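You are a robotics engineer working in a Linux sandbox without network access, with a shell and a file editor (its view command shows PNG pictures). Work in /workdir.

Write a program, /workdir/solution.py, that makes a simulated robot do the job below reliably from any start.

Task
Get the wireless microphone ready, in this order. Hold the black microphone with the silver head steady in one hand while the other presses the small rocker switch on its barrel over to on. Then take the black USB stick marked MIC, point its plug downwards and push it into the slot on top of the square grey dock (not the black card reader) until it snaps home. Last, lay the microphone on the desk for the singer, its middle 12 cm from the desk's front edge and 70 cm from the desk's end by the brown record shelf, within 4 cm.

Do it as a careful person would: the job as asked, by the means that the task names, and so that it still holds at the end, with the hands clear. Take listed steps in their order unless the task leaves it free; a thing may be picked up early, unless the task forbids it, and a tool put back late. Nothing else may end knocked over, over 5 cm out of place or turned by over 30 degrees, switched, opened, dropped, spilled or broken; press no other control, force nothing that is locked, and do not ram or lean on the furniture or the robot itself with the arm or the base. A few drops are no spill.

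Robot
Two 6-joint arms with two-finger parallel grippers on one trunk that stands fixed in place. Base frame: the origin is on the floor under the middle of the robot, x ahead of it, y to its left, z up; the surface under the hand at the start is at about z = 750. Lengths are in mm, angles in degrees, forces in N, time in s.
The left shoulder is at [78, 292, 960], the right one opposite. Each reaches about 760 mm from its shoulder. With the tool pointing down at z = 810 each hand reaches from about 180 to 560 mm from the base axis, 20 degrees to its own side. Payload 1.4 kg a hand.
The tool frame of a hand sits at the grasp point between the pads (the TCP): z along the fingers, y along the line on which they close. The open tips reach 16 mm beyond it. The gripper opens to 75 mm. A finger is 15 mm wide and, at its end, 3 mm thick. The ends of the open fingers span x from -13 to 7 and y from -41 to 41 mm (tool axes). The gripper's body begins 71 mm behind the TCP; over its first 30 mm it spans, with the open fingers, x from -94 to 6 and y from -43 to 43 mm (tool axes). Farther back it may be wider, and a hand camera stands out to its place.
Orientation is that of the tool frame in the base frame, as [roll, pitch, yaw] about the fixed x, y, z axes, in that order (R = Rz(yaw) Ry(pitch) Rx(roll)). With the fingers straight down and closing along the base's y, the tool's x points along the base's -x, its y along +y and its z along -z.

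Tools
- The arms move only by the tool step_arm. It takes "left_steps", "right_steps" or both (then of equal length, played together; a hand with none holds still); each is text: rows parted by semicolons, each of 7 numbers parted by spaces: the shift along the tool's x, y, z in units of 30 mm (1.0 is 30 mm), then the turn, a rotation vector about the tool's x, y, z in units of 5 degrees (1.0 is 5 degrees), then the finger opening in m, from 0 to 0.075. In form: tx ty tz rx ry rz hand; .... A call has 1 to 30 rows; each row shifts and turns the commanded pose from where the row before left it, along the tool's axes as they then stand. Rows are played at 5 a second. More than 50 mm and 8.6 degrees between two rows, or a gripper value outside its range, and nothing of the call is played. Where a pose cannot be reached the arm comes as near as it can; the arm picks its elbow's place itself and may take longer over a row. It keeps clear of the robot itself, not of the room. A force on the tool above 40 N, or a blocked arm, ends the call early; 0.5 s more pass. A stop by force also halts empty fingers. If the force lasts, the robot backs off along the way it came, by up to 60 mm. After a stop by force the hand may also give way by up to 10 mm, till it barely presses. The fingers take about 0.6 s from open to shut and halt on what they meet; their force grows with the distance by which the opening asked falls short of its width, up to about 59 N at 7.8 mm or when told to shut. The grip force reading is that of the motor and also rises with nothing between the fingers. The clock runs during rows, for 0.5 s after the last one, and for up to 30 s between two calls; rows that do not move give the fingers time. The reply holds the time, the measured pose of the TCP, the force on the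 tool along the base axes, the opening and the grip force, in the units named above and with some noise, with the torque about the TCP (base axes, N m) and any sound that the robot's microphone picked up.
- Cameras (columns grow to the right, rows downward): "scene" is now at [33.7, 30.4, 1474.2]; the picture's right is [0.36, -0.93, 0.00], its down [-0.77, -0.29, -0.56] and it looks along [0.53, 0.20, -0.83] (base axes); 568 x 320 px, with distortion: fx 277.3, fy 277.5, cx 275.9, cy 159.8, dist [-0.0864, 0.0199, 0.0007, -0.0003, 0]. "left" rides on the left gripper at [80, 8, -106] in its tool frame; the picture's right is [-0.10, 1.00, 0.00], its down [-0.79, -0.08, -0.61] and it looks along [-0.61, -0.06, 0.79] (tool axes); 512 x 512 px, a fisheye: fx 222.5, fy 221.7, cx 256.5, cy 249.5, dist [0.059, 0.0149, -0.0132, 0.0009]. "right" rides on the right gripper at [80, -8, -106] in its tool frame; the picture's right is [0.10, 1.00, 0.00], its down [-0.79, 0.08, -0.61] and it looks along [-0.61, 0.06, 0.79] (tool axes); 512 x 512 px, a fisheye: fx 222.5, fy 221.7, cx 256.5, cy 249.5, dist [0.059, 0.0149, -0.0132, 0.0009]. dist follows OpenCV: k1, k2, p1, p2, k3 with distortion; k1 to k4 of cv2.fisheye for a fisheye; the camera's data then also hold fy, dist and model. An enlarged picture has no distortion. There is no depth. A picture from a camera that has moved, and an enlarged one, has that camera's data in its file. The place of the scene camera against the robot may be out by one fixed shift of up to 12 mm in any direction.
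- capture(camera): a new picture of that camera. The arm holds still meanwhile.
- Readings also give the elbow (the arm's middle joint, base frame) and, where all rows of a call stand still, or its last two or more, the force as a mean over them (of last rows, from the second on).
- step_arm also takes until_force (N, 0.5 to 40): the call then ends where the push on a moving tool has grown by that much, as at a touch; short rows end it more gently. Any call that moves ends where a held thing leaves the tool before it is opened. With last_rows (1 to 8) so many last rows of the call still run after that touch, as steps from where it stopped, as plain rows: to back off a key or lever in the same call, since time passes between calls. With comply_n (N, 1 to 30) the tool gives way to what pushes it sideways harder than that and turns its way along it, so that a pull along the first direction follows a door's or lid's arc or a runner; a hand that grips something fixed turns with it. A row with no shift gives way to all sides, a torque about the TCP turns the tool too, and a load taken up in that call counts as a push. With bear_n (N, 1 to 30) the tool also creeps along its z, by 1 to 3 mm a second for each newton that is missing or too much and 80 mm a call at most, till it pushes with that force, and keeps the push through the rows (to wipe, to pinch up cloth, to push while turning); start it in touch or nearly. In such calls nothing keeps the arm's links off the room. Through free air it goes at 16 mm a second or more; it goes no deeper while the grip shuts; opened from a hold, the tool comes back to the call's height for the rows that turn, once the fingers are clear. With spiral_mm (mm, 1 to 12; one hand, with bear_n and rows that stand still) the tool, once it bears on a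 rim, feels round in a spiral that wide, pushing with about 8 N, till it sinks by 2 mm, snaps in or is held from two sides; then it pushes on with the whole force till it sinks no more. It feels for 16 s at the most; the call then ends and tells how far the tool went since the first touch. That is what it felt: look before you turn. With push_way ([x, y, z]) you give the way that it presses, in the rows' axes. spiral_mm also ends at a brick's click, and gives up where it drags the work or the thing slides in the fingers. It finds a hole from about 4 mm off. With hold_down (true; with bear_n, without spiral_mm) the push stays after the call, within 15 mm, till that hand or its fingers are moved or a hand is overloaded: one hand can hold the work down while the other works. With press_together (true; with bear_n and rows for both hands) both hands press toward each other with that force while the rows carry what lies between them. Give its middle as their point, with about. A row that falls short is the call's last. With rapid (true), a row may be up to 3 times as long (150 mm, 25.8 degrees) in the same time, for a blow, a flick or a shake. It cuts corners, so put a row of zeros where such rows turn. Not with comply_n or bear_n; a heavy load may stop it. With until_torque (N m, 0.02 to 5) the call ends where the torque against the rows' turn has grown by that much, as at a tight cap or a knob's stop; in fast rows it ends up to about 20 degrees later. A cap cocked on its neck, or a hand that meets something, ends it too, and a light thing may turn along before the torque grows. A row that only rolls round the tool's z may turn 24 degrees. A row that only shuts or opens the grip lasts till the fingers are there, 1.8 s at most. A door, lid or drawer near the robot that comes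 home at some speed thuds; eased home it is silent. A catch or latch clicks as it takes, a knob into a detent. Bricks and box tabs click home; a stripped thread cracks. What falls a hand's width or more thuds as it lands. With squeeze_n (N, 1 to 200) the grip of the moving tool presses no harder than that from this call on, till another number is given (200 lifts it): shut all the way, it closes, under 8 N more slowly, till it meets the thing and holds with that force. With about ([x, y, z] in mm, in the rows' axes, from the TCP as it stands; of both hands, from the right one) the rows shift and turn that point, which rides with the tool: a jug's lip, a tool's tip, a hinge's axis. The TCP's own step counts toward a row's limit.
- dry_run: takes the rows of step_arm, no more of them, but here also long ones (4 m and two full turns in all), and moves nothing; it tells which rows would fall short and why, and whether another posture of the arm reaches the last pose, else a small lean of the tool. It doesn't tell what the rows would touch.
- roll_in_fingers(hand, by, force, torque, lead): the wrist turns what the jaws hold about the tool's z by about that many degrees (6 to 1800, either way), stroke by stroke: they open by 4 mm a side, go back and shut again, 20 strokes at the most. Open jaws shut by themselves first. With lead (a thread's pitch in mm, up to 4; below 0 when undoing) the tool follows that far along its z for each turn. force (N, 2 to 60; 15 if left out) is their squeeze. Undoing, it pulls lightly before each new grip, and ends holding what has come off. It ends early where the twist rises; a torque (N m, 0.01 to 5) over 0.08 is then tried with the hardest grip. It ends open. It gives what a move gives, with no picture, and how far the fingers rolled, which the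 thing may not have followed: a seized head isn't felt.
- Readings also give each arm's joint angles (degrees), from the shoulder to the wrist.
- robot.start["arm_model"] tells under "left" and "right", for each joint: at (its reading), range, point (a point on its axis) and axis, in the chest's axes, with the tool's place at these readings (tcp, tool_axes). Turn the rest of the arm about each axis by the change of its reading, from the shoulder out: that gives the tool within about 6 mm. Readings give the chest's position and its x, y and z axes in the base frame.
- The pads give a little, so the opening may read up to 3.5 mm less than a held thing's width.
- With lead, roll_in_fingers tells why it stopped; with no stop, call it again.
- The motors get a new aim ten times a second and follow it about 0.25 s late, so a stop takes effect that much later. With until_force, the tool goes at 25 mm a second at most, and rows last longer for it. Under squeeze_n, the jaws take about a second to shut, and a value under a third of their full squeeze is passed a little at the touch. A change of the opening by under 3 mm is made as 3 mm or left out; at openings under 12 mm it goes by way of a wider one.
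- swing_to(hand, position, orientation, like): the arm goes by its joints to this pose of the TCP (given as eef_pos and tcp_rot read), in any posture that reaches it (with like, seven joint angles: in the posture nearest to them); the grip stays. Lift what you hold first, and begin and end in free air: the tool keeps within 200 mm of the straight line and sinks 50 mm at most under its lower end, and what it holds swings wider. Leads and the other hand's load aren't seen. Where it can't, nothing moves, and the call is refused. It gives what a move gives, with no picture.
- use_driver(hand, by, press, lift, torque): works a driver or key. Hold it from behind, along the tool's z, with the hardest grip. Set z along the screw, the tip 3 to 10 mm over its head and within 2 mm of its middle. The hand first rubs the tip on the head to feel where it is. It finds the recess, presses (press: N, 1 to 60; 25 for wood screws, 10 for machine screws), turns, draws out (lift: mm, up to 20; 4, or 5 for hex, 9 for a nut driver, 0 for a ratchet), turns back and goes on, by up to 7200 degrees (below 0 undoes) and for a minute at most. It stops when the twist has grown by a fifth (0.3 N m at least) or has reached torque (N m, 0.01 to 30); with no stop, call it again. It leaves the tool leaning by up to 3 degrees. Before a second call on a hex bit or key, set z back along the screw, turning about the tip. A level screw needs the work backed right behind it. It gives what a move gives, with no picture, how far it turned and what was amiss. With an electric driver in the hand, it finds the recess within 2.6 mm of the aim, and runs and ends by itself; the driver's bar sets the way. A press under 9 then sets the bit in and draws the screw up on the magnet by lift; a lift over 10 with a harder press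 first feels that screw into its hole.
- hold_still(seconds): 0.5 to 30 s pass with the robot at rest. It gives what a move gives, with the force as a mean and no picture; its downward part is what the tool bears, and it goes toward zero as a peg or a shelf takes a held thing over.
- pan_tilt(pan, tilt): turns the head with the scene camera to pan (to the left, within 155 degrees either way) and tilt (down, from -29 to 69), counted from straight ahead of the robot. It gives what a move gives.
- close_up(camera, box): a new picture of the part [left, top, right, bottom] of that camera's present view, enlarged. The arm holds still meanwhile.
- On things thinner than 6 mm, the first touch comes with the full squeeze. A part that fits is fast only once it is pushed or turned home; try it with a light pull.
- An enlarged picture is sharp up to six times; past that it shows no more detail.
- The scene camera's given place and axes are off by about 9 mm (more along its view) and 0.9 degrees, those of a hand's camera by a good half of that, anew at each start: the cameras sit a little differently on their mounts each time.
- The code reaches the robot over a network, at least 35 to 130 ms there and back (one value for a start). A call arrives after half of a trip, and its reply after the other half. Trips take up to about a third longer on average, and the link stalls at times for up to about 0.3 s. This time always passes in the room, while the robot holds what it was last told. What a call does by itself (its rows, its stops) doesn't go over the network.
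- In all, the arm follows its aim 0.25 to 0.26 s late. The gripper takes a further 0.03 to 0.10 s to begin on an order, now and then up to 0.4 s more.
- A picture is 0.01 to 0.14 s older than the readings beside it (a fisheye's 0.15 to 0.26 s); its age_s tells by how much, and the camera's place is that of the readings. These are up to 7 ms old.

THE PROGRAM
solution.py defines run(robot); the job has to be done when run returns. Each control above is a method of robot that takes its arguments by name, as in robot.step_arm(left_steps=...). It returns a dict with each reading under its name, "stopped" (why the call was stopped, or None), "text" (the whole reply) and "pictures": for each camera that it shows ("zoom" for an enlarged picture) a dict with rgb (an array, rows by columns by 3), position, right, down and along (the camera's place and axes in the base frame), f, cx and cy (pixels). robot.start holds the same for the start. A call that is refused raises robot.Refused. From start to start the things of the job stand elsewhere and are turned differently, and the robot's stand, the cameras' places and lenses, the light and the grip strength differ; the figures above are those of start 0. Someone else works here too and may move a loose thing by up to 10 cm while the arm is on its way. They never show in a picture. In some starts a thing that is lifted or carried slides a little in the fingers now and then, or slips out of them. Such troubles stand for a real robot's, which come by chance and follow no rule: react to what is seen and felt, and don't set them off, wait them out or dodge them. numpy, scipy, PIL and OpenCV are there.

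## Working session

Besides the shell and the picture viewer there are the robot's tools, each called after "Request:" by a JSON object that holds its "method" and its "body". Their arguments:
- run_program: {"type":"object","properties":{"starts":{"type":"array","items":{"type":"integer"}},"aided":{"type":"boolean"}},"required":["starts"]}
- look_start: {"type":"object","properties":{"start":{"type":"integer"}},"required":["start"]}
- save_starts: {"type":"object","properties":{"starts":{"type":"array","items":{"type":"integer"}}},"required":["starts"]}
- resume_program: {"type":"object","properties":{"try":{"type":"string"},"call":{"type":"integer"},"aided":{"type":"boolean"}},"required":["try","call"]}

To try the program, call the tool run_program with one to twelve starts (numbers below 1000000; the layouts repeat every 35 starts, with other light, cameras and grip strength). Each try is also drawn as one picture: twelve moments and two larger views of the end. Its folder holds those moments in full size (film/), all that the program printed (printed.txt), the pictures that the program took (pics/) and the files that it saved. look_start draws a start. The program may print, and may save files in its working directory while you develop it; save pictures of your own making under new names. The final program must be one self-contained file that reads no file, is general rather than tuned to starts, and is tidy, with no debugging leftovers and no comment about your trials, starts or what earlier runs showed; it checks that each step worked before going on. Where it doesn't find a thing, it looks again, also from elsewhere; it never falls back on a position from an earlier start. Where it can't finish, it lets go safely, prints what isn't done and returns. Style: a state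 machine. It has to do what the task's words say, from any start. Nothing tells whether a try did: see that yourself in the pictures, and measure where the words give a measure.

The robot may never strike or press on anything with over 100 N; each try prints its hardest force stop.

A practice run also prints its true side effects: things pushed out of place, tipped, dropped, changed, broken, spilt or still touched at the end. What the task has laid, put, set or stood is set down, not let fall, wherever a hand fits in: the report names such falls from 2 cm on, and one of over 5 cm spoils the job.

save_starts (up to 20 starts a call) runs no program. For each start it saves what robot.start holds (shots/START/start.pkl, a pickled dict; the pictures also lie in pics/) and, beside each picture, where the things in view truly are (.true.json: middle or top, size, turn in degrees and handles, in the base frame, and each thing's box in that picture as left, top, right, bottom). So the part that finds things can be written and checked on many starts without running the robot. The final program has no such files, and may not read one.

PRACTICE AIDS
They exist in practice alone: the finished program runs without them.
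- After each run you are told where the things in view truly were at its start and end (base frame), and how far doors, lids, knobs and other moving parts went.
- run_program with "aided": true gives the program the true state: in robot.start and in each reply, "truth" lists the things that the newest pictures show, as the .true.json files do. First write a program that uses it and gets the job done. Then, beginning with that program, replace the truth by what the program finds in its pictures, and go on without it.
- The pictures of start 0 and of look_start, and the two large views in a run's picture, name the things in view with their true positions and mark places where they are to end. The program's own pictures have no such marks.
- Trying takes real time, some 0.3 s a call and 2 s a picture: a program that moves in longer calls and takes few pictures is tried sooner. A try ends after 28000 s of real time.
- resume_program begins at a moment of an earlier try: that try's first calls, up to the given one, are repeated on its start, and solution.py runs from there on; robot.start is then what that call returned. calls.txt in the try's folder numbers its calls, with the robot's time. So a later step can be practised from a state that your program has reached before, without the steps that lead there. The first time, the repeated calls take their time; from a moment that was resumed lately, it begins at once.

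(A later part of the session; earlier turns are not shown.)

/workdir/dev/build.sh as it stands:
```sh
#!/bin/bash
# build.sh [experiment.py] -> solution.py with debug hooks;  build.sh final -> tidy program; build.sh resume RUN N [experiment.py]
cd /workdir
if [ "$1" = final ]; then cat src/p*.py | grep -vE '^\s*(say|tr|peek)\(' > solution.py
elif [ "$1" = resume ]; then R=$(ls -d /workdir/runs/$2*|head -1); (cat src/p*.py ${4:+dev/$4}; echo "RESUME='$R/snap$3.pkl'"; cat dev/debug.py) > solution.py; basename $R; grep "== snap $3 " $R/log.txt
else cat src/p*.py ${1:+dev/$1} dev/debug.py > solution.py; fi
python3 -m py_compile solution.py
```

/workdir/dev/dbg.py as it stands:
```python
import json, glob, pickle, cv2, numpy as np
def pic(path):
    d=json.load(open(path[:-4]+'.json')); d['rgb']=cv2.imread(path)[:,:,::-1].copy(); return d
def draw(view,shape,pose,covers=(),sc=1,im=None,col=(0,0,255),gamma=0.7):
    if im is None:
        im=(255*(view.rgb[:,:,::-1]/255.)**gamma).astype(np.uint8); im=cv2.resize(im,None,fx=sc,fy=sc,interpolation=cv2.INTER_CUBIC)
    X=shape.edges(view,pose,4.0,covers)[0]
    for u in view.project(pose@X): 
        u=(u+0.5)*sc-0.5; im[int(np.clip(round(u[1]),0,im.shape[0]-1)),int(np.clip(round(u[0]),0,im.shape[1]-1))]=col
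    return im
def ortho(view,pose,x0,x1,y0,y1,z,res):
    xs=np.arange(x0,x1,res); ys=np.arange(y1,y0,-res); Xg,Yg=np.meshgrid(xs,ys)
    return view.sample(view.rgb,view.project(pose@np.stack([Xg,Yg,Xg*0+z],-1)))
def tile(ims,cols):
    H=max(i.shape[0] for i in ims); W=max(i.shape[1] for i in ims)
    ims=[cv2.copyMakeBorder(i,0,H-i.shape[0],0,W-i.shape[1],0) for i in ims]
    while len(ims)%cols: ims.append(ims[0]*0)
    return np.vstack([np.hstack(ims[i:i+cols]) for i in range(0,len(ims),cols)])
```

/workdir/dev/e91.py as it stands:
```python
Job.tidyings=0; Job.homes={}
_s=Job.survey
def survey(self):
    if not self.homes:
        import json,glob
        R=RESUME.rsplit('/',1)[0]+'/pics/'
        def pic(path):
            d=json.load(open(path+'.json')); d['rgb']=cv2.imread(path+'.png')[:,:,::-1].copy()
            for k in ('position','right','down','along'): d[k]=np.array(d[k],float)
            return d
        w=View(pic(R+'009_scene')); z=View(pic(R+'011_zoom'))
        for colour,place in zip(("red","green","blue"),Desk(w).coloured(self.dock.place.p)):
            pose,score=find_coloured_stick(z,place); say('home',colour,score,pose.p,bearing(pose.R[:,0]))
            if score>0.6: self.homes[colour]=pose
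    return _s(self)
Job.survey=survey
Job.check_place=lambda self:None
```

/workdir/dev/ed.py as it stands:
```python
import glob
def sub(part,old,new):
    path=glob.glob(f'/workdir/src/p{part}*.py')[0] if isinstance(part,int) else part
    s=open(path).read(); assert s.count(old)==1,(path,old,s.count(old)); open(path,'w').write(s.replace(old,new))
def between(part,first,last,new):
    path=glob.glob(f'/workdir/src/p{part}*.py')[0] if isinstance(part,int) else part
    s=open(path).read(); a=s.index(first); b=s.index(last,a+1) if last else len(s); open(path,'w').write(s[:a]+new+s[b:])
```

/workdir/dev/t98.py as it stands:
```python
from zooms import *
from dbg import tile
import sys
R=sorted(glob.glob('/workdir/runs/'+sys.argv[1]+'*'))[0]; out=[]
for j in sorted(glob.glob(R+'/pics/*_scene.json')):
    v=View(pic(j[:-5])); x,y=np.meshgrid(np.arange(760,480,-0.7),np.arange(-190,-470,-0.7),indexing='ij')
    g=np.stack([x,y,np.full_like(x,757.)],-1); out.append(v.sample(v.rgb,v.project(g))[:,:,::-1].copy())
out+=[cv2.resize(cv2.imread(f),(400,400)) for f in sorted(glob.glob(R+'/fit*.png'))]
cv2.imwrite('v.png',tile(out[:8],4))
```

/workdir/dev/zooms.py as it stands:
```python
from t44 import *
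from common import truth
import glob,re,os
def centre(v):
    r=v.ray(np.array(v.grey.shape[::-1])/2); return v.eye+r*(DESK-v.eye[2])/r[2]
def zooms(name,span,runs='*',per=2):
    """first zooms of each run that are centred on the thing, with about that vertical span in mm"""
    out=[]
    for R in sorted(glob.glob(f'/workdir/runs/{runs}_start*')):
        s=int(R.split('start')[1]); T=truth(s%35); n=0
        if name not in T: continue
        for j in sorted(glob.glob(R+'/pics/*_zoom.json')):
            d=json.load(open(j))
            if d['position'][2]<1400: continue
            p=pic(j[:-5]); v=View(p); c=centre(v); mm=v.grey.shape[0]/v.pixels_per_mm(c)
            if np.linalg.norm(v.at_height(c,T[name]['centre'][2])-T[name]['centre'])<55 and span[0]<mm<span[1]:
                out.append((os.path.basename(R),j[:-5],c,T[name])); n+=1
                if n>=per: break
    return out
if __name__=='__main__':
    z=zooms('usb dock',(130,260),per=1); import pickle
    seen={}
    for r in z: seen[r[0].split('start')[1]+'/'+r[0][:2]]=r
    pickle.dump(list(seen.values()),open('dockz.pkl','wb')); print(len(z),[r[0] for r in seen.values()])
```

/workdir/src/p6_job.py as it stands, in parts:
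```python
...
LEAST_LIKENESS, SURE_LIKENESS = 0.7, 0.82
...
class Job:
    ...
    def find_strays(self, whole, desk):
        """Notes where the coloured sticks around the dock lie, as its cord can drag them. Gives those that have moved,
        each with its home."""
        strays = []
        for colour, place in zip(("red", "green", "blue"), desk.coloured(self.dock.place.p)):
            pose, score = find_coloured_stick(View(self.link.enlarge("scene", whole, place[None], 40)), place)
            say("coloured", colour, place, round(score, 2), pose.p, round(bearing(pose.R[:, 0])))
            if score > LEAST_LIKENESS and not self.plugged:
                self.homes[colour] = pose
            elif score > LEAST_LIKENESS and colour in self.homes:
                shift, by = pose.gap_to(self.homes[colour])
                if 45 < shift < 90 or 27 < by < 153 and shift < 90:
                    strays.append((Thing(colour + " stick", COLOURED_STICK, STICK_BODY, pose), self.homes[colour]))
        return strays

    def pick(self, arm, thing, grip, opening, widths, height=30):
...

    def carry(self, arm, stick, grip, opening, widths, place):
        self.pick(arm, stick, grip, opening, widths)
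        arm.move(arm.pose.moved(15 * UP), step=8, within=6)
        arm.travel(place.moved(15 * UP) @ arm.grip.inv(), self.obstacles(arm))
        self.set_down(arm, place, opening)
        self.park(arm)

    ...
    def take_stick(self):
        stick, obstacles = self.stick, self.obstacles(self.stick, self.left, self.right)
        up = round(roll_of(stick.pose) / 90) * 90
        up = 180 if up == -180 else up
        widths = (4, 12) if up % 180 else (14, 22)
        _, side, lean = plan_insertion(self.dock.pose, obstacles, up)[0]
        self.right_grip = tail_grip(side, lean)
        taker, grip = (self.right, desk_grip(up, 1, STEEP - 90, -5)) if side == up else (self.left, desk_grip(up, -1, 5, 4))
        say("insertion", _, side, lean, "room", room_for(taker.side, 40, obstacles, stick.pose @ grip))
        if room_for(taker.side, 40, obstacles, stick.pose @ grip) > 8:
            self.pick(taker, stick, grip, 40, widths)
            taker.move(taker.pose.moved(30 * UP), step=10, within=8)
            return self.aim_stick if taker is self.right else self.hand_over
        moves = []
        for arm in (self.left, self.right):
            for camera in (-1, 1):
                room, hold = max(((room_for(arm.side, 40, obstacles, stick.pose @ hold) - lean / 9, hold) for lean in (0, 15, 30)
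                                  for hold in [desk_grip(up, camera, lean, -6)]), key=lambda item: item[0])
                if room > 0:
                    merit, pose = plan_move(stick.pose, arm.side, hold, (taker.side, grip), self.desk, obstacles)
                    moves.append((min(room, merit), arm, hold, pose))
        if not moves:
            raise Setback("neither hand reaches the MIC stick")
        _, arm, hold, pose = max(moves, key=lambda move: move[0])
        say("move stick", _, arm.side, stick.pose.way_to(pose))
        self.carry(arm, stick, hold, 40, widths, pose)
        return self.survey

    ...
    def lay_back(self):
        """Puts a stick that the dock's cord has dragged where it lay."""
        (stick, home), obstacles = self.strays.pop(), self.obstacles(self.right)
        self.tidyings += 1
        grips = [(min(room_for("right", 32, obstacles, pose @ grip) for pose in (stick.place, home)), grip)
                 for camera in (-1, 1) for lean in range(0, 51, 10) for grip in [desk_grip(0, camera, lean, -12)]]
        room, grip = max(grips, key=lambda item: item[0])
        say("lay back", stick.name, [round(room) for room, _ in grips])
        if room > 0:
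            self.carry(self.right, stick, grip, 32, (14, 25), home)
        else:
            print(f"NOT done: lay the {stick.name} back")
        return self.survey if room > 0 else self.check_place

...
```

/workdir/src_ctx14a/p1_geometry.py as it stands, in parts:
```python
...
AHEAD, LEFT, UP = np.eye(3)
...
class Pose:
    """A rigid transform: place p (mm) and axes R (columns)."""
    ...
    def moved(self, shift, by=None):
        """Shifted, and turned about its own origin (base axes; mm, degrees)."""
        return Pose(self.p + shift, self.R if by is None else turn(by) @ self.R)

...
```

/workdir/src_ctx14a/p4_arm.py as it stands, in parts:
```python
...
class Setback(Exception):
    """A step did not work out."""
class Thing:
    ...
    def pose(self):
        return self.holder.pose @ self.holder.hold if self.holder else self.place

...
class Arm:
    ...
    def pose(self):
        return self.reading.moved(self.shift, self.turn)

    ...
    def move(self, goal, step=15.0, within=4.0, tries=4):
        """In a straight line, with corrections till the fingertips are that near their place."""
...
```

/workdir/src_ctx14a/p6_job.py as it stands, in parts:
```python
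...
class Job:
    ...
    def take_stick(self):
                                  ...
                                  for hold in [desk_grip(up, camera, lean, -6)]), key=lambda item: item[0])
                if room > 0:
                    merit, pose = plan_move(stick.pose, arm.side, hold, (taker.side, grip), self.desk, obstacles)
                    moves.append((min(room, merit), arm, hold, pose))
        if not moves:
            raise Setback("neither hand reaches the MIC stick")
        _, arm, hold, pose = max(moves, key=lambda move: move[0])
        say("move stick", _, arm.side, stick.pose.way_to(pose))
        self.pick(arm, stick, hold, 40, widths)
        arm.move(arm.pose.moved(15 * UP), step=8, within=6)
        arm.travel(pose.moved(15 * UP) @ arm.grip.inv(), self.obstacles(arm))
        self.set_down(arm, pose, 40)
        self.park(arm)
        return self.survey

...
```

```bash
cd /workdir && ls runs/086* runs/086*/pics | head -50; cat runs/086*/log.txt | cut -c1-220 | head -80; cd dev && python3 t98.py 086
```

```text
runs/086_start142:
calls.txt
film
film.png
fit00.png
fit01.png
fit02.png
fits.pkl
log.txt
pics
printed.txt
snap1.pkl
snap2.pkl
snap3.pkl
solution.py

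runs/086_start142/pics:
229_scene.json
229_scene.png
230_zoom.json
230_zoom.png
231_zoom.json
231_zoom.png
232_zoom.json
232_zoom.png
233_zoom.json
233_zoom.png
236_zoom.json
236_zoom.png
239_zoom.json
239_zoom.png
269_scene.json
269_scene.png
270_zoom.json
270_zoom.png
271_zoom.json
271_zoom.png
272_zoom.json
272_zoom.png
273_zoom.json
273_zoom.png
== snap 0 survey call 188 t 322.9
# home red 0.0 [ 549.  -308.   754.5] -156.11192953795717
# home green 0.8141193781931874 [ 609.6 -323.4  754.5] 32.69119484427204
# home blue 0.8767220756703707 [ 600.6 -372.3  754.5] 43.45548594195878
189 326.1 r n1 {'pan': 3, 'tilt': 54} [228.7, -500.2, 1030.2] [-179.5, 0.2, 179.9] F[2.3, -0.7, 1.3] o35.9/0.0 
# find microphone [538.8  33.6 771.5] 0.92 (array([538.9,  33.5, 771.5]), -74, 0)
# roll -9.65825435717135
# coloured red [ 538. -319.  750.] 0.84 [ 549.8 -311.2  754.5] 24
# coloured green [ 616. -328.  750.] 0.71 [ 631.3 -332.4  754.5] -11
# coloured blue [ 622. -373.  750.] 0.93 [ 613.6 -376.2  754.5] 47
# goal [ 374.  -145.2  750. ]
== snap 1 lay_back call 195 t 327.2
# lay back green stick [-190, -190, 1, 16, 29, 16, -153, -190, -190, -190, -190, -190]
# travel right 0 17 [172, 57]
196 336.4 r n21  [611.0, -329.4, 837.8] [180.0, 39.5, 169.0] F[-4.3, -0.6, -0.5] o31.8/0.1 
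   fit 0 stick 0.74 [ 1.3  4.1 -3.4] [-0.4 -1.2 -2.9]
199 340.0 r n6  [611.7, -323.7, 790.9] [180.0, 40.9, 166.3] F[0.1, -0.1, 2.4] o31.8/0.1 
   fit 1 stick 0.56 [ 0.8 -0.9  2.4] [-0.   0.1 -0. ]
   fit 2 stick 0.63 [-0.5 -0.6  2.1] [0.7 2.6 0.6]
202 342.9 r n3  [612.5, -323.6, 781.5] [179.8, 41.0, 166.1] F[-2.0, -0.1, 2.2] o31.8/0.1 
203 345.4 r n10  [618.2, -325.3, 767.7] [-179.6, 42.6, 166.1] F[-4.2, -0.1, 6.1] o31.8/0.1 
204 346.6 r n3  [618.5, -325.8, 768.9] [-179.6, 42.9, 166.1] F[3.5, -0.9, 1.1] o31.8/0.5 
# touch 4.5
205 347.6 r n2  [615.8, -325.1, 769.2] [-179.2, 41.9, 166.4] F[0.1, -0.5, -2.2] o31.8/0.1 
206 348.5 r n2  [614.4, -324.0, 772.1] [-179.2, 41.6, 166.6] F[0.2, -0.2, -3.6] o31.8/0.1 
207 349.5 r n2  [616.6, -323.7, 773.4] [-179.4, 42.2, 166.4] F[4.4, -0.7, -1.4] o31.8/0.2 
208 350.4 r n2  [612.2, -324.6, 768.8] [-179.2, 41.8, 166.5] F[4.2, 0.2, -1.2] o31.8/0.0 
# touched [-0.2 -4.9 -3.1] [0.4 1.  2.9] [-1.7 -0.7 -0.2]
209 352.1 r n5  [613.5, -325.3, 770.9] [-179.1, 42.3, 166.5] F[2.7, 0.0, -0.6] o17.8/51.3 
210 353.5 r n4  [607.3, -343.4, 780.7] [-175.5, 41.6, 167.3] F[3.3, -3.3, -1.4] o17.8/51.1 
211 355.1 r n5  [605.9, -343.7, 781.8] [-175.2, 41.2, 167.4] F[0.2, -3.8, -2.7] o17.8/51.1 
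212 356.6 r n5  [609.8, -331.1, 783.8] [-178.9, 41.5, 165.8] F[-0.1, -2.8, -2.2] o17.8/51.5 
213 357.8 r n3  [612.4, -327.5, 785.2] [-179.3, 42.1, 166.5] F[2.3, -2.9, -1.9] o17.8/51.1 
# travel right 0 6 [-1, 9]
214 360.7 r n12  [606.8, -343.7, 791.3] [-172.8, 42.9, -146.6] F[1.9, -0.8, -2.9] o17.8/51.2 
215 362.1 r n4  [607.6, -344.9, 793.0] [-172.6, 43.3, -146.7] F[7.2, -3.1, -2.6] o17.8/51.2 
216 363.4 r n4  [594.8, -331.8, 785.6] [-178.1, 42.2, -149.1] F[-3.8, -1.1, 2.3] o17.8/50.7 
217 364.6 r n3  [601.7, -334.5, 783.2] [-176.3, 43.1, -148.3] F[-1.6, -2.2, -0.7] o17.8/51.3 
218 365.9 r n4  [608.0, -340.6, 789.7] [-174.9, 43.8, -147.7] F[-1.2, -2.2, 0.2] o17.8/51.2 
219 368.7 r n11  [612.7, -353.4, 784.7] [-171.5, 44.1, -146.9] F[1.1, -4.0, 0.7] o17.8/50.9 
220 372.0 r n14  [589.3, -329.0, 767.9] [178.8, 41.7, -151.7] F[-0.5, -1.7, 1.5] o17.8/51.0 
221 373.6 r n5  [590.6, -329.7, 768.5] [-180.0, 41.7, -150.4] F[-3.3, 0.5, -1.1] o17.8/51.2 
222 375.3 r n5  [591.7, -330.1, 769.1] [-179.5, 41.7, -150.2] F[0.1, -1.0, 1.0] o21.8/0.8 
223 376.9 r n5  [592.3, -330.5, 769.1] [-179.1, 41.8, -149.7] F[2.8, -0.3, -0.6] o31.8/0.1 
224 378.8 r n7  [590.0, -330.7, 835.4] [-179.3, 41.6, -149.9] F[0.6, -0.5, -2.4] o31.8/0.0 
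# travel right 0 28 [58, 179]
225 383.4 r n20  [228.0, -499.3, 1030.2] [180.0, 0.3, -179.9] F[2.3, -1.5, 0.8] o31.8/0.2 
== snap 2 survey call 225 t 383.4
226 384.5 r n1 {'pan': 3, 'tilt': 54} [227.9, -499.3, 1030.2] [180.0, 0.3, -179.9] F[2.4, -1.6, 0.3] o31.8/0.0 
# find microphone [538.9  33.5 771.5] 0.92 (array([538.8,  33.6, 771.5]), -74, 0)
# roll -9.65572270202452
# coloured red [ 538. -319.  750.] 0.84 [ 549.8 -311.2  754.5] 24
# coloured green [ 598. -331.  750.] 0.88 [ 612.3 -322.8  754.5] 31
# coloured blue [ 631. -367.  750.] 0.93 [ 622.4 -368.9  754.5] 40
# goal [ 374.  -145.2  750. ]
== snap 3 check_place call 232 t 385.6
```

View /workdir/dev/v.png

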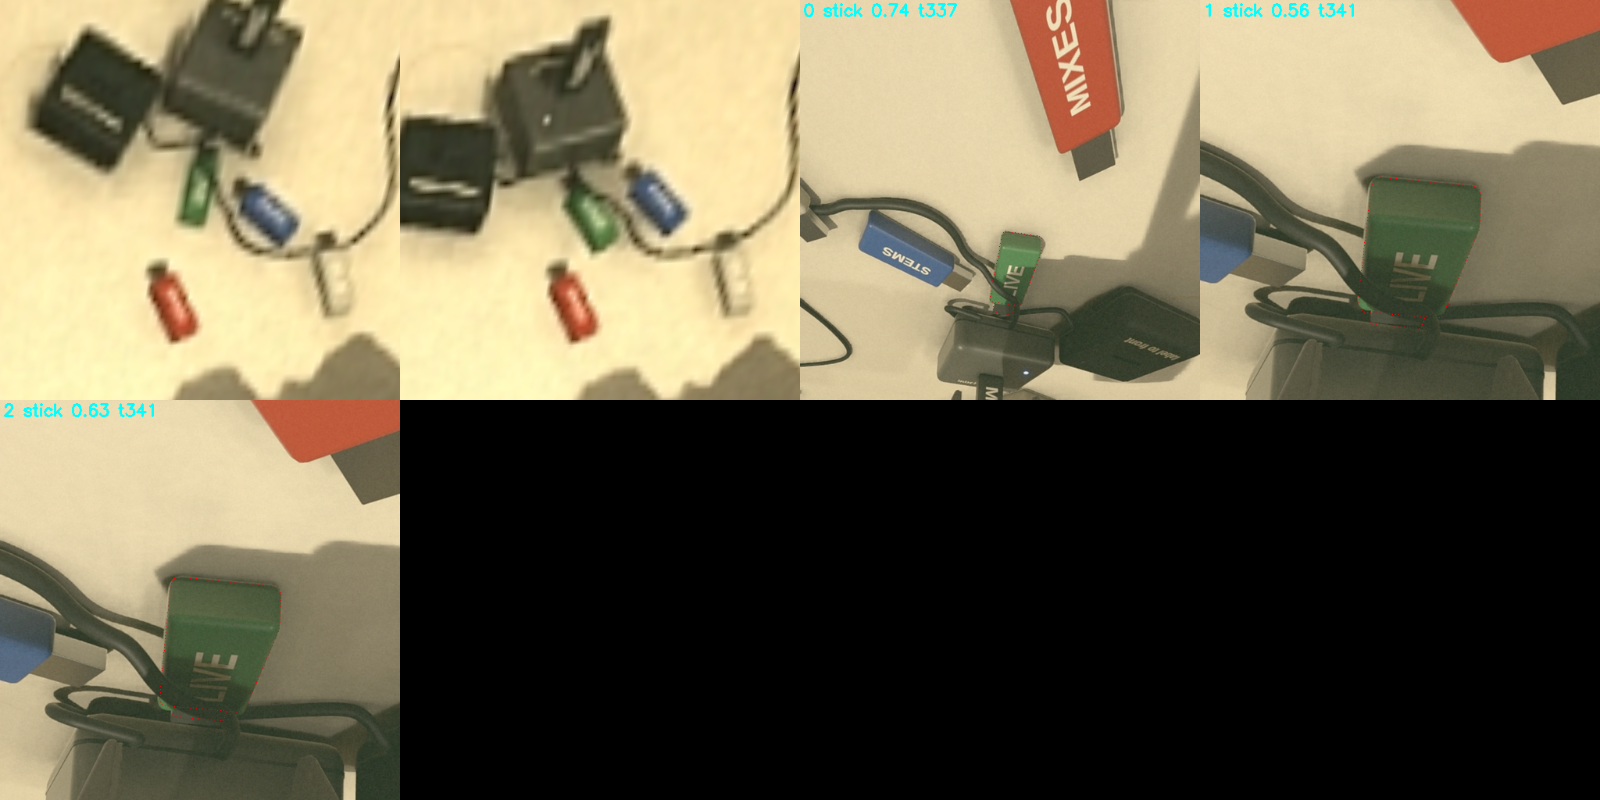

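```bash
cd /workdir/dev && cat > /tmp/ed1.py <<'EOF'
from ed import *
sub(6,'''    def carry(self, arm, stick, grip, opening, widths, place):
        self.pick(arm, stick, grip, opening, widths)
        arm.move(arm.pose.moved(15 * UP), step=8, within=6)
''','''    def carry(self, arm, stick, place, opening):
        arm.move(arm.pose.moved(15 * UP), step=8, within=6)
''')
sub(6,'''        self.carry(arm, stick, hold, 40, widths, pose)
''','''        self.pick(arm, stick, hold, 40, widths)
        self.carry(arm, stick, pose, 40)
''')
sub(6,'''            self.carry(self.right, stick, grip, 32, (14, 25), home)
''','''            self.pick(self.right, stick, grip, 32, (14, 25))
            self.right.move(self.right.pose.moved(2 * UP - 32 * stick.place.R[:, 0]), step=3, tries=2)
            self.carry(self.right, stick, home @ Pose(-15 * AHEAD), 32)
''')
EOF
PYTHONPATH=. python3 /tmp/ed1.py && cd .. && dev/build.sh resume 085_start142 24 e91.py
```

```text
085_start142
== snap 24 survey call 188 t 322.9
```

Request:
{"method": "resume_program", "body": {"try": "085_start142", "call": 188}}

```text
start 142: the program ran to its end; ended at 331 s after 7 calls; force stops 0; side effects: stick green was pushed out of place; picture: runs/087_start142/film.png
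truly, at the start (base frame, mm): wireless microphone middle [522.0, 31.0, 772.0], turned -135.0 degrees; usb dock middle [673.0, -338.0, 766.0], turned 60.0 degrees; microphone receiver middle [410.0, -85.0, 754.0], turned -135.0 degrees; pitch wheel middle [382.0, -474.0, 790.0], turned to -0.0 degrees (shut -40.0, open 40.0); usb stick middle [545.0, -310.0, 754.0], turned -65.0 degrees; modulation wheel middle [361.0, -495.0, 790.0], turned to -0.0 degrees (shut 0.0, open 80.0); volume slider middle [338.0, -518.0, 813.0], slid to 22.0 (shut 0.0, open 44.0); octave down button middle [425.0, -515.0, 807.0], slid to -0.0 (shut 0.0, open 2.0); first octave c key middle [323.0, -548.0, 799.0], turned to -0.0 degrees (shut 0.0, open 3.0); octave up button middle [405.0, -537.0, 807.0], slid to -0.0 (shut 0.0, open 2.0); usb stick middle [604.0, -322.0, 755.0], turned -56.0 degrees
truly, at the end (base frame, mm): wireless microphone middle [530.0, 30.0, 772.0], turned -139.0 degrees; usb dock middle [693.0, -344.0, 766.0], turned 66.0 degrees; desk front top [138.0, -421.0, 750.0], turned -135.0 degrees; volume slider middle [338.0, -518.0, 813.0], slid to 22.0 (shut 0.0, open 44.0); first octave d key middle [305.0, -568.0, 799.0], turned to -0.0 degrees (shut 0.0, open 3.0); first octave e key middle [286.0, -586.0, 799.0], turned to -0.0 degrees (shut 0.0, open 3.0); first octave c key middle [323.0, -548.0, 799.0], turned to -0.0 degrees (shut 0.0, open 3.0); first octave f key middle [272.0, -599.0, 799.0], turned to -0.0 degrees (shut 0.0, open 3.0); first octave g key middle [255.0, -618.0, 799.0], turned to -0.0 degrees (shut 0.0, open 3.0); first octave d sharp key middle [318.0, -600.0, 804.0], turned to -0.0 degrees (shut 0.0, open 3.0); first octave c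 sharp key middle [338.0, -579.0, 804.0], turned to -0.0 degrees (shut 0.0, open 3.0); first octave f sharp key middle [289.0, -630.0, 804.0], turned to -0.0 degrees (shut 0.0, open 3.0); first octave a key middle [237.0, -637.0, 799.0], turned to -0.0 degrees (shut 0.0, open 3.0); modulation wheel middle [361.0, -495.0, 790.0], turned to -0.0 degrees (shut 0.0, open 80.0); first octave g sharp key middle [270.0, -650.0, 804.0], turned to -0.0 degrees (shut 0.0, open 3.0); midi keyboard power switch middle [382.0, -560.0, 808.0], turned to 10.0 degrees (shut -10.0, open 10.0)
truly, parts that move: pitch wheel turns from -40 (shut) to 40 (open) degrees: -0 at the start, -0 to -0 on the way, -0 at the end; modulation wheel turns from 0 (shut) to 80 (open) degrees: -0 at the start, -0 to -0 on the way, -0 at the end; volume slider slides from 0 (shut) to 44 (open) mm: 22 at the start, 22 to 22 on the way, 22 at the end; octave down button slides from 0 (shut) to 2 (open) mm: -0 at the start, -0 to -0 on the way, -0 at the end; first octave c key turns from 0 (shut) to 3 (open) degrees: -0 at the start, -0 to -0 on the way, -0 at the end; octave up button slides from 0 (shut) to 2 (open) mm: -0 at the start, -0 to -0 on the way, -0 at the end; first octave d key turns from 0 (shut) to 3 (open) degrees: -0 at the start, -0 to -0 on the way, -0 at the end; first octave e key turns from 0 (shut) to 3 (open) degrees: -0 at the start, -0 to -0 on the way, -0 at the end
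done: switch the microphone on
done: plug the MIC stick into the dock
NOT done: lay the microphone at the singer's place
```

```bash
cd /workdir && cat runs/087*/log.txt | cut -c1-200 | head -30
```

```text
== snap 0 survey call 188 t 322.9
# home red 0.0 [ 549.  -308.   754.5] -156.11192953795717
# home green 0.8141193781931874 [ 609.6 -323.4  754.5] 32.69119484427204
# home blue 0.8767220756703707 [ 600.6 -372.3  754.5] 43.45548594195878
189 326.1 r n1 {'pan': 3, 'tilt': 54} [228.7, -500.2, 1030.2] [-179.5, 0.2, 179.9] F[2.3, -0.7, 1.3] o35.9/0.0 
# find microphone [538.8  33.6 771.5] 0.92 (array([538.7,  33.5, 771.5]), -73, 0)
# roll -10.247098106780532
# coloured red [ 538. -319.  750.] 0.84 [ 549.8 -311.2  754.5] 24
# coloured green [ 619. -328.  750.] 0.62 [ 631.3 -332.8  754.5] -16
# coloured blue [ 622. -373.  750.] 0.93 [ 613.6 -376.2  754.5] 47
# goal [ 374.  -145.2  750. ]
== snap 1 check_place call 195 t 327.2
```

```bash
cd /workdir/dev && cat > /tmp/ed1.py <<'EOF'
from ed import *
sub(6,'''            elif score > LEAST_LIKENESS and colour in self.homes:''','''            elif score > 0.55 and self.plugged and colour in self.homes:''')
EOF
PYTHONPATH=. python3 /tmp/ed1.py && cd .. && dev/build.sh resume 085_start142 24 e91.py
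```

```text
085_start142
== snap 24 survey call 188 t 322.9
```

Request:
{"method": "resume_program", "body": {"try": "085_start142", "call": 188}}

```text
start 142: the program ran to its end; ended at 442 s after 78 calls; force stops 0; side effects: none; picture: runs/088_start142/film.png
truly, at the start (base frame, mm): wireless microphone middle [522.0, 31.0, 772.0], turned -135.0 degrees; usb dock middle [673.0, -338.0, 766.0], turned 60.0 degrees; microphone receiver middle [410.0, -85.0, 754.0], turned -135.0 degrees; pitch wheel middle [382.0, -474.0, 790.0], turned to -0.0 degrees (shut -40.0, open 40.0); usb stick middle [545.0, -310.0, 754.0], turned -65.0 degrees; modulation wheel middle [361.0, -495.0, 790.0], turned to -0.0 degrees (shut 0.0, open 80.0); volume slider middle [338.0, -518.0, 813.0], slid to 22.0 (shut 0.0, open 44.0); octave down button middle [425.0, -515.0, 807.0], slid to -0.0 (shut 0.0, open 2.0); first octave c key middle [323.0, -548.0, 799.0], turned to -0.0 degrees (shut 0.0, open 3.0); octave up button middle [405.0, -537.0, 807.0], slid to -0.0 (shut 0.0, open 2.0); usb stick middle [604.0, -322.0, 755.0], turned -56.0 degrees
truly, at the end (base frame, mm): wireless microphone middle [530.0, 30.0, 772.0], turned -139.0 degrees; usb dock middle [665.0, -342.0, 766.0], turned 75.0 degrees; desk front top [138.0, -421.0, 750.0], turned -135.0 degrees; volume slider middle [338.0, -518.0, 813.0], slid to 22.0 (shut 0.0, open 44.0); first octave d key middle [305.0, -568.0, 799.0], turned to -0.0 degrees (shut 0.0, open 3.0); first octave e key middle [286.0, -586.0, 799.0], turned to -0.0 degrees (shut 0.0, open 3.0); first octave c key middle [323.0, -548.0, 799.0], turned to -0.0 degrees (shut 0.0, open 3.0); first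 octave f key middle [272.0, -599.0, 799.0], turned to -0.0 degrees (shut 0.0, open 3.0); first octave g key middle [255.0, -618.0, 799.0], turned to -0.0 degrees (shut 0.0, open 3.0); first octave d sharp key middle [318.0, -600.0, 804.0], turned to -0.0 degrees (shut 0.0, open 3.0); first octave c sharp key middle [338.0, -579.0, 804.0], turned to -0.0 degrees (shut 0.0, open 3.0); first octave f sharp key middle [289.0, -630.0, 804.0], turned to -0.0 degrees (shut 0.0, open 3.0); first octave a key middle [237.0, -637.0, 799.0], turned to -0.0 degrees (shut 0.0, open 3.0); modulation wheel middle [361.0, -495.0, 790.0], turned to -0.0 degrees (shut 0.0, open 80.0); first octave g sharp key middle [270.0, -650.0, 804.0], turned to -0.0 degrees (shut 0.0, open 3.0); midi keyboard power switch middle [382.0, -560.0, 808.0], turned to 10.0 degrees (shut -10.0, open 10.0)
truly, parts that move: pitch wheel turns from -40 (shut) to 40 (open) degrees: -0 at the start, -0 to -0 on the way, -0 at the end; modulation wheel turns from 0 (shut) to 80 (open) degrees: -0 at the start, -0 to -0 on the way, -0 at the end; volume slider slides from 0 (shut) to 44 (open) mm: 22 at the start, 22 to 22 on the way, 22 at the end; octave down button slides from 0 (shut) to 2 (open) mm: -0 at the start, -0 to -0 on the way, -0 at the end; first octave c key turns from 0 (shut) to 3 (open) degrees: -0 at the start, -0 to -0 on the way, -0 at the end; octave up button slides from 0 (shut) to 2 (open) mm: -0 at the start, -0 to -0 on the way, -0 at the end; first octave d key turns from 0 (shut) to 3 (open) degrees: -0 at the start, -0 to -0 on the way, -0 at the end; first octave e key turns from 0 (shut) to 3 (open) degrees: -0 at the start, -0 to -0 on the way, -0 at the end
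done: switch the microphone on
done: plug the MIC stick into the dock
NOT done: lay the microphone at the singer's place
```

```bash
cd /workdir && cat runs/088*/log.txt | cut -c1-170 | sed -n 11,120p | grep -v "^ *fit" ; cd dev && python3 t98.py 088
```

```text
# goal [ 374.  -145.2  750. ]
== snap 1 lay_back call 195 t 327.3
# lay back green stick [-190, -190, 1, 15, 29, 16, -148, -190, -190, -190, -190, -190]
# travel right 0 17 [172, 57]
196 336.3 r n21  [610.6, -327.7, 837.7] [-179.9, 39.3, 164.2] F[-5.0, -0.7, -0.6] o31.8/0.1 
199 339.6 r n5  [609.3, -324.3, 793.4] [-179.7, 40.8, 166.0] F[0.5, 0.0, 2.3] o31.8/0.1 
202 342.7 r n4  [608.1, -323.8, 778.3] [-179.4, 40.0, 166.7] F[-4.8, 0.0, 1.9] o31.8/0.1 
203 343.9 r n3  [615.9, -324.0, 783.3] [-179.9, 41.5, 166.4] F[-2.8, -0.1, 1.5] o31.8/0.1 
204 346.4 r n10  [619.9, -324.4, 767.0] [179.9, 42.7, 166.4] F[-2.4, 0.3, 4.7] o31.8/0.0 
205 347.6 r n3  [620.6, -324.7, 767.7] [179.9, 42.9, 166.3] F[-0.7, -0.1, -0.2] o31.8/0.0 
# touch 3.2
206 348.5 r n2  [618.8, -324.2, 770.2] [-179.8, 42.0, 166.6] F[1.6, -0.3, -3.8] o31.8/0.1 
207 349.5 r n2  [620.1, -324.6, 779.9] [-179.9, 42.3, 166.5] F[-3.7, 0.4, -1.9] o31.8/0.0 
208 350.4 r n2  [615.9, -323.8, 775.2] [-179.9, 42.4, 166.5] F[4.2, -0.3, -0.9] o31.8/0.0 
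209 351.4 r n2  [614.9, -323.9, 771.8] [179.9, 43.2, 166.3] F[4.4, -0.6, -0.9] o31.8/0.1 
210 352.7 r n4  [616.5, -324.7, 770.4] [179.8, 42.0, 166.1] F[-5.2, -1.2, 2.3] o31.8/0.2 
211 354.1 r n4  [616.4, -323.8, 770.0] [-179.9, 41.7, 166.4] F[-3.9, -0.6, 1.0] o31.8/0.0 
212 355.4 r n4  [615.7, -325.6, 769.8] [-179.6, 41.5, 166.6] F[-3.6, -0.5, 1.5] o31.8/0.1 
213 356.8 r n4  [615.1, -323.7, 769.3] [-179.9, 41.3, 166.2] F[-4.1, -1.2, 2.1] o31.8/0.0 
# touched [ 0.3 -3.8 -1.9] [ 0.5  0.9 -2.3] [1.3 0.4 1.4]
214 358.5 r n5  [613.7, -330.6, 770.5] [-177.5, 41.4, 167.2] F[-0.5, -0.4, 3.0] o17.8/51.2 
215 361.7 r n13  [579.2, -335.7, 771.9] [-174.1, 40.8, 167.5] F[1.8, -3.7, 0.8] o17.8/51.2 
216 363.6 r n7  [579.3, -331.8, 773.3] [-174.3, 41.0, 168.3] F[0.4, -5.1, 5.4] o18.1/50.7 
217 365.0 r n4  [571.2, -332.7, 779.8] [-173.5, 39.1, 168.5] F[1.3, -1.4, -0.8] o1.5/51.3 
218 366.3 r n4  [576.9, -330.8, 786.1] [-174.5, 40.2, 168.4] F[-1.4, -0.1, -2.2] o1.5/51.2 
# travel right -3 3 [10, 9]
219 369.5 r n13  [579.6, -334.7, 783.6] [-179.0, 40.5, -144.6] F[-7.7, 2.3, 1.9] o1.5/50.9 
220 370.6 r n3  [580.1, -334.9, 780.1] [-178.9, 40.4, -144.3] F[-3.9, 1.3, 1.6] o1.5/51.0 
221 372.4 r n6  [583.5, -333.9, 775.0] [-178.7, 41.3, -143.8] F[-3.2, 1.7, 3.3] o1.5/51.5 
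222 373.7 r n4  [583.8, -334.5, 774.5] [-178.8, 41.4, -143.9] F[-4.4, 0.4, 4.5] o1.5/51.1 
223 375.3 r n5  [584.1, -333.3, 774.9] [-179.0, 41.7, -143.9] F[-1.1, -0.8, 2.7] o1.5/51.5 
224 377.0 r n5  [585.6, -334.3, 775.6] [-178.4, 41.8, -143.6] F[0.2, -1.0, 1.1] o4.8/0.3 
225 378.8 r n5  [585.4, -334.6, 775.4] [-178.4, 41.8, -143.7] F[0.1, -0.3, 1.3] o31.8/0.2 
226 380.7 r n7  [582.9, -333.8, 840.8] [-178.8, 41.5, -143.9] F[0.4, 0.3, -1.5] o31.8/0.1 
# travel right 0 34 [65, 175]
227 385.3 r n20  [227.9, -498.5, 1030.8] [-179.9, 0.3, -179.8] F[1.3, -0.7, 0.3] o31.8/0.1 
== snap 2 survey call 227 t 385.3
228 386.4 r n1 {'pan': 3, 'tilt': 54} [227.9, -498.5, 1030.8] [-179.9, 0.3, -179.8] F[1.4, -0.7, 0.7] o31.8/0.1 
# find microphone [538.7  33.5 771.5] 0.9 (array([538.8,  33.5, 771.5]), -73, 0)
# roll -10.242722625198038
# coloured red [ 538. -319.  750.] 0.72 [ 549.3 -310.3  754.5] 26
# coloured green [ 580. -325.  750.] 0.72 [ 591.6 -333.1  754.5] -24
# coloured blue [ 607. -382.  750.] 0.91 [ 599.8 -383.8  754.5] 57
# goal [ 374.  -145.2  750. ]
== snap 3 lay_back call 234 t 387.5
# lay back green stick [-190, -190, 5, 17, 29, 16, -139, -190, -190, -190, -190, -190]
# travel right 0 27 [173, 67]
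235 396.3 r n20  [573.0, -321.1, 841.2] [-179.8, 40.8, 158.8] F[0.0, -0.6, 1.9] o31.8/0.0 
238 399.6 r n5  [569.0, -321.4, 797.8] [-179.5, 38.3, 155.8] F[-5.4, -1.1, 1.2] o31.8/0.0 
241 402.6 r n4  [572.8, -323.4, 781.3] [-179.5, 38.7, 156.0] F[-3.5, -0.9, 1.9] o31.8/0.1 
242 405.3 r n10  [579.6, -323.1, 766.4] [179.5, 40.5, 155.3] F[-2.4, 0.2, 6.0] o31.8/0.0 
243 406.4 r n3  [580.3, -322.6, 767.6] [179.3, 40.9, 155.2] F[2.1, -0.6, 0.7] o31.8/0.2 
# touch 2.6
244 407.4 r n2  [576.6, -322.7, 768.3] [179.9, 40.1, 155.6] F[-0.9, 0.1, -3.7] o31.8/0.1 
245 408.3 r n2  [575.5, -323.7, 770.8] [-180.0, 39.8, 155.6] F[-0.3, 0.0, -1.9] o31.8/0.0 
246 409.4 r n2  [575.9, -322.0, 770.6] [179.8, 40.1, 155.6] F[4.2, 0.2, -1.1] o31.8/0.1 
247 410.4 r n2  [575.1, -323.8, 768.8] [179.7, 40.2, 155.4] F[2.3, 0.9, -0.5] o31.8/0.2 
# touched [ 0.2 -2.5 -1.8] [-0.4 -1.   0.8] [ 0.5 -0.5  1.1]
248 412.1 r n5  [573.6, -326.4, 769.1] [-179.6, 40.3, 155.7] F[3.9, 0.7, 0.3] o17.8/50.9 
249 415.3 r n13  [542.4, -313.3, 768.9] [-179.7, 40.0, 155.5] F[4.9, -0.1, -1.3] o17.8/50.8 
250 416.6 r n4  [542.3, -313.2, 783.0] [-179.9, 40.3, 155.4] F[1.6, -0.2, -2.9] o17.8/50.8 
# travel right -3 4 [7, 8]
251 420.2 r n15  [578.2, -337.1, 781.4] [178.6, 40.3, -149.1] F[-5.6, 1.1, 0.9] o17.8/50.4 
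252 421.3 r n3  [579.6, -337.1, 777.7] [178.6, 40.6, -148.6] F[-1.3, 1.0, 1.2] o17.8/50.8 
253 422.9 r n5  [578.2, -336.6, 768.7] [178.0, 40.1, -149.2] F[-6.4, 2.6, 3.3] o17.8/51.0 
254 424.2 r n4  [581.3, -337.4, 768.8] [178.6, 40.7, -149.1] F[-2.2, 0.5, 2.5] o17.8/51.1 
255 425.8 r n5  [580.6, -337.0, 768.2] [178.7, 40.7, -148.8] F[-0.1, 0.5, 0.5] o17.8/50.6 
256 427.5 r n5  [580.6, -337.2, 768.2] [178.7, 40.8, -148.8] F[-1.6, 1.3, -0.2] o21.8/0.0 
257 429.3 r n5  [580.6, -337.0, 768.2] [178.7, 40.8, -148.8] F[0.0, 1.0, 0.8] o31.8/0.1 
258 431.3 r n7  [578.1, -335.7, 834.1] [178.5, 40.6, -148.8] F[-1.4, 0.2, -0.8] o31.8/0.1 
# travel right 0 28 [58, 173]
259 435.9 r n20  [228.9, -497.8, 1028.6] [179.8, 0.3, -179.6] F[1.6, -1.3, 1.1] o31.8/0.1 
== snap 4 survey call 259 t 435.9
260 436.9 r n1 {'pan': 3, 'tilt': 54} [228.9, -497.8, 1028.6] [179.8, 0.3, -179.6] F[2.3, -1.2, 1.0] o31.8/0.0 
# find microphone [538.8  33.5 771.5] 0.89 (array([538.9,  33.4, 771.5]), -73, 0)
# roll -10.240672608487777
# coloured red [ 523. -310.  750.] 0.9 [ 533.1 -296.5  754.5] 45
# coloured green [ 586. -337.  750.] 0.61 [ 599.5 -326.6  754.5] 32
# coloured blue [ 595. -400.  750.] 0.91 [ 599.9 -384.6  754.5] 58
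# goal [ 374.  -145.2  750. ]
== snap 5 check_place call 266 t 438.1
```

View /workdir/dev/v.png

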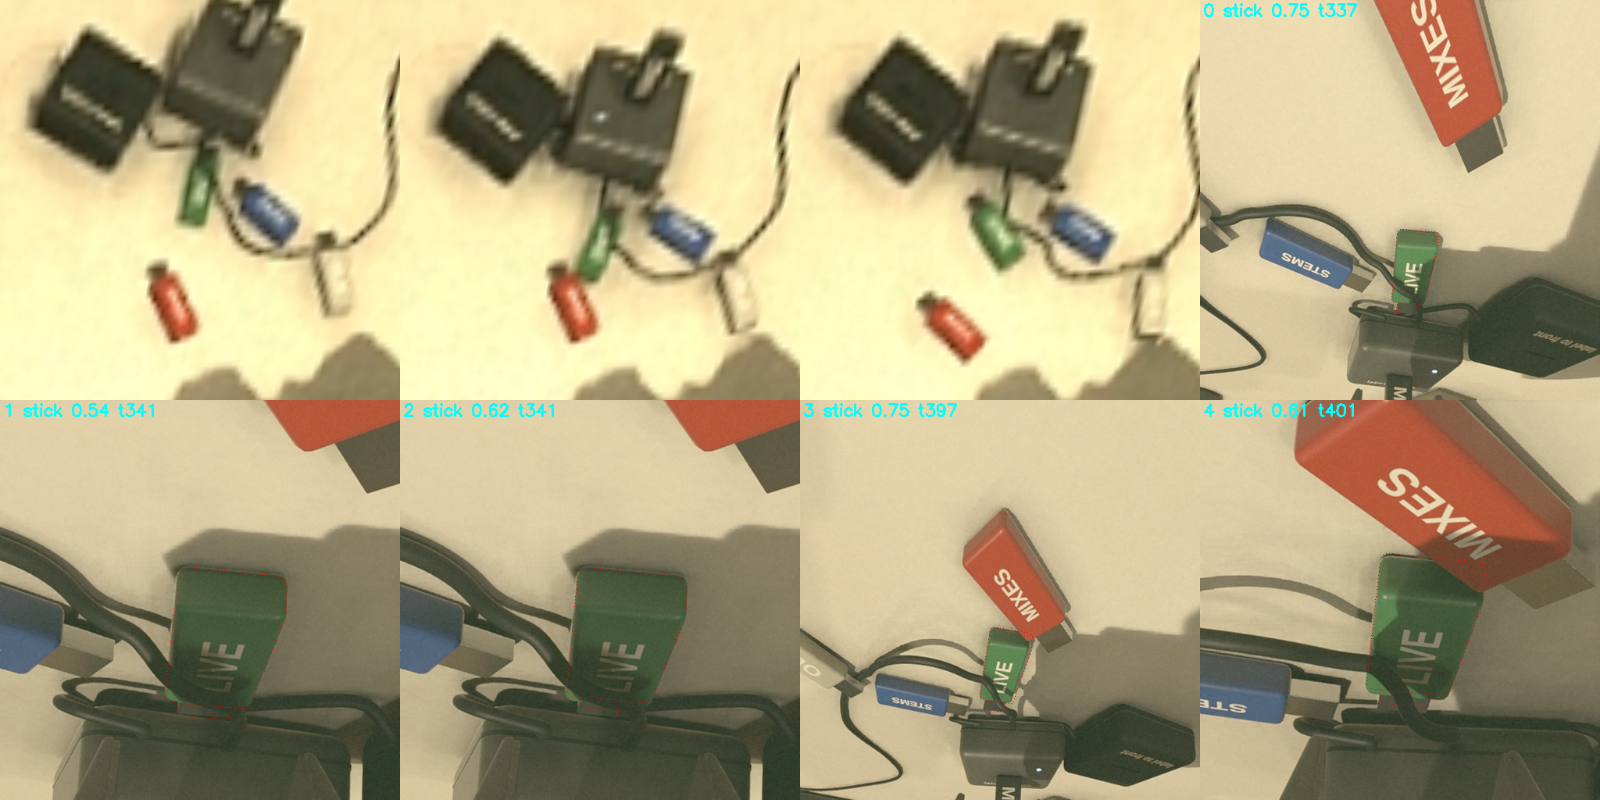

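```bash
cd /workdir && sed -n 36,72p src/p4_arm.py; cat dev/brief.sh
```

```text
class Link:
    """The robot, with its newest readings."""

    def __init__(self, robot):
        self.robot, self.readings, self.sounds = robot, robot.start, ""

    def call(self, control, **arguments):
        try:
            reply = getattr(self.robot, control)(**arguments)
        except self.robot.Refused as refusal:
            raise Setback(f"{control} was refused: {refusal}") from refusal
        if "left_eef_pos" in reply:
            self.readings = reply
        self.sounds += " ".join(line for line in reply["text"].splitlines() if line.startswith("heard"))
        return reply

    def play(self, moves):
        """Leads each of these arms through its aims, all at the same time."""
        rows = {arm: arm.rows(aims) for arm, aims in moves.items()}
        count = max(map(len, rows.values()))
        rows = {arm.side + "_steps": own + arm.rows([arm.aim] * (count - len(own))) for arm, own in rows.items()}
        for first in range(0, count, 30):
            reply = self.call("step_arm", **{key: ";".join(own[first:first + 30]) for key, own in rows.items()})
            if reply["stopped"] or "as far as the arm can" in reply["text"]:
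                for arm in moves:
                    arm.aim, arm.astray = arm.reading, True
                raise Setback(f"a move fell short: {reply['stopped'] or 'out of reach'}")

    def enlarge(self, camera, whole, points, margin):
        """An enlarged picture of points, with a margin (mm); whole is that camera's full view."""
        uv = whole.project((points[:, None] + margin * np.vstack([np.eye(3), -np.eye(3)])).reshape(-1, 3))
        size = np.array(whole.grey.shape[::-1])
        half = np.clip(np.ptp(uv, axis=0) / 2, size / 12, size / 4)
        middle = np.clip((uv.min(axis=0) + uv.max(axis=0)) / 2, half, size - half)
        while whole.model == "fisheye" and np.hypot(*(np.abs(middle - whole.centre) + half)) > 0.48 * size[0]:
            middle += 0.05 * (whole.centre - middle)  # the lens's rim cannot be enlarged
        box = [int(edge) for edge in (*(middle - half), *(middle + half))]
#!/bin/bash
# brief.sh RUN: states with their weakest fits, setbacks and key notes
cd /workdir; for R in $(ls -d runs/$1*); do echo "--- $R"; python3 - $R <<'PY'
import sys,re
out=[];cur=None
for l in open(sys.argv[1]+'/log.txt'):
    l=re.sub(r'\s+',' ',l.strip()).replace('[ ','[').replace(' ]',']')
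    if l.startswith('=='):
        w=l.split(); out.append(f'\n{w[2]}:{w[3]}@{w[5]}')
    elif l.startswith('fit'):
        w=l.split(); out.append(f' {w[1]}{w[2][:2]}{w[3][1:]}')
    elif l.startswith('!!'): out.append(' '+l[:150])
    elif l.startswith(('# insertion','# move','# miss','# upright','# pressed')): out.append(' <'+l[2:75]+'>')
    elif l.startswith('# find'): out.append(' f'+l.split(']')[1].split()[0])
print(''.join(out).replace('\n',' | '))
PY
done
```

```bash
cd /workdir/dev && cat > /tmp/ed1.py <<'EOF'
from ed import *
sub(4,'''                raise Setback(f"a move fell short: {reply['stopped'] or 'out of reach'}")
''','''                raise Setback(f"a move fell short: {reply['stopped'] or 'out of reach'}")
        for arm in moves:
            if arm.thing and arm.opening < 3:
                raise Setback(f"the {arm.thing.name} has left the {arm.side} hand")
''')
sub(6,'''        """Puts a stick that the dock's cord has dragged where it lay."""''','''        """Puts a stick that the dock's cord has dragged about where it lay. It is first drawn out from under the cord."""''')
EOF
PYTHONPATH=. python3 /tmp/ed1.py && cd .. && dev/build.sh && cp -r src src_ctx15a
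```

```text
(no output)
```

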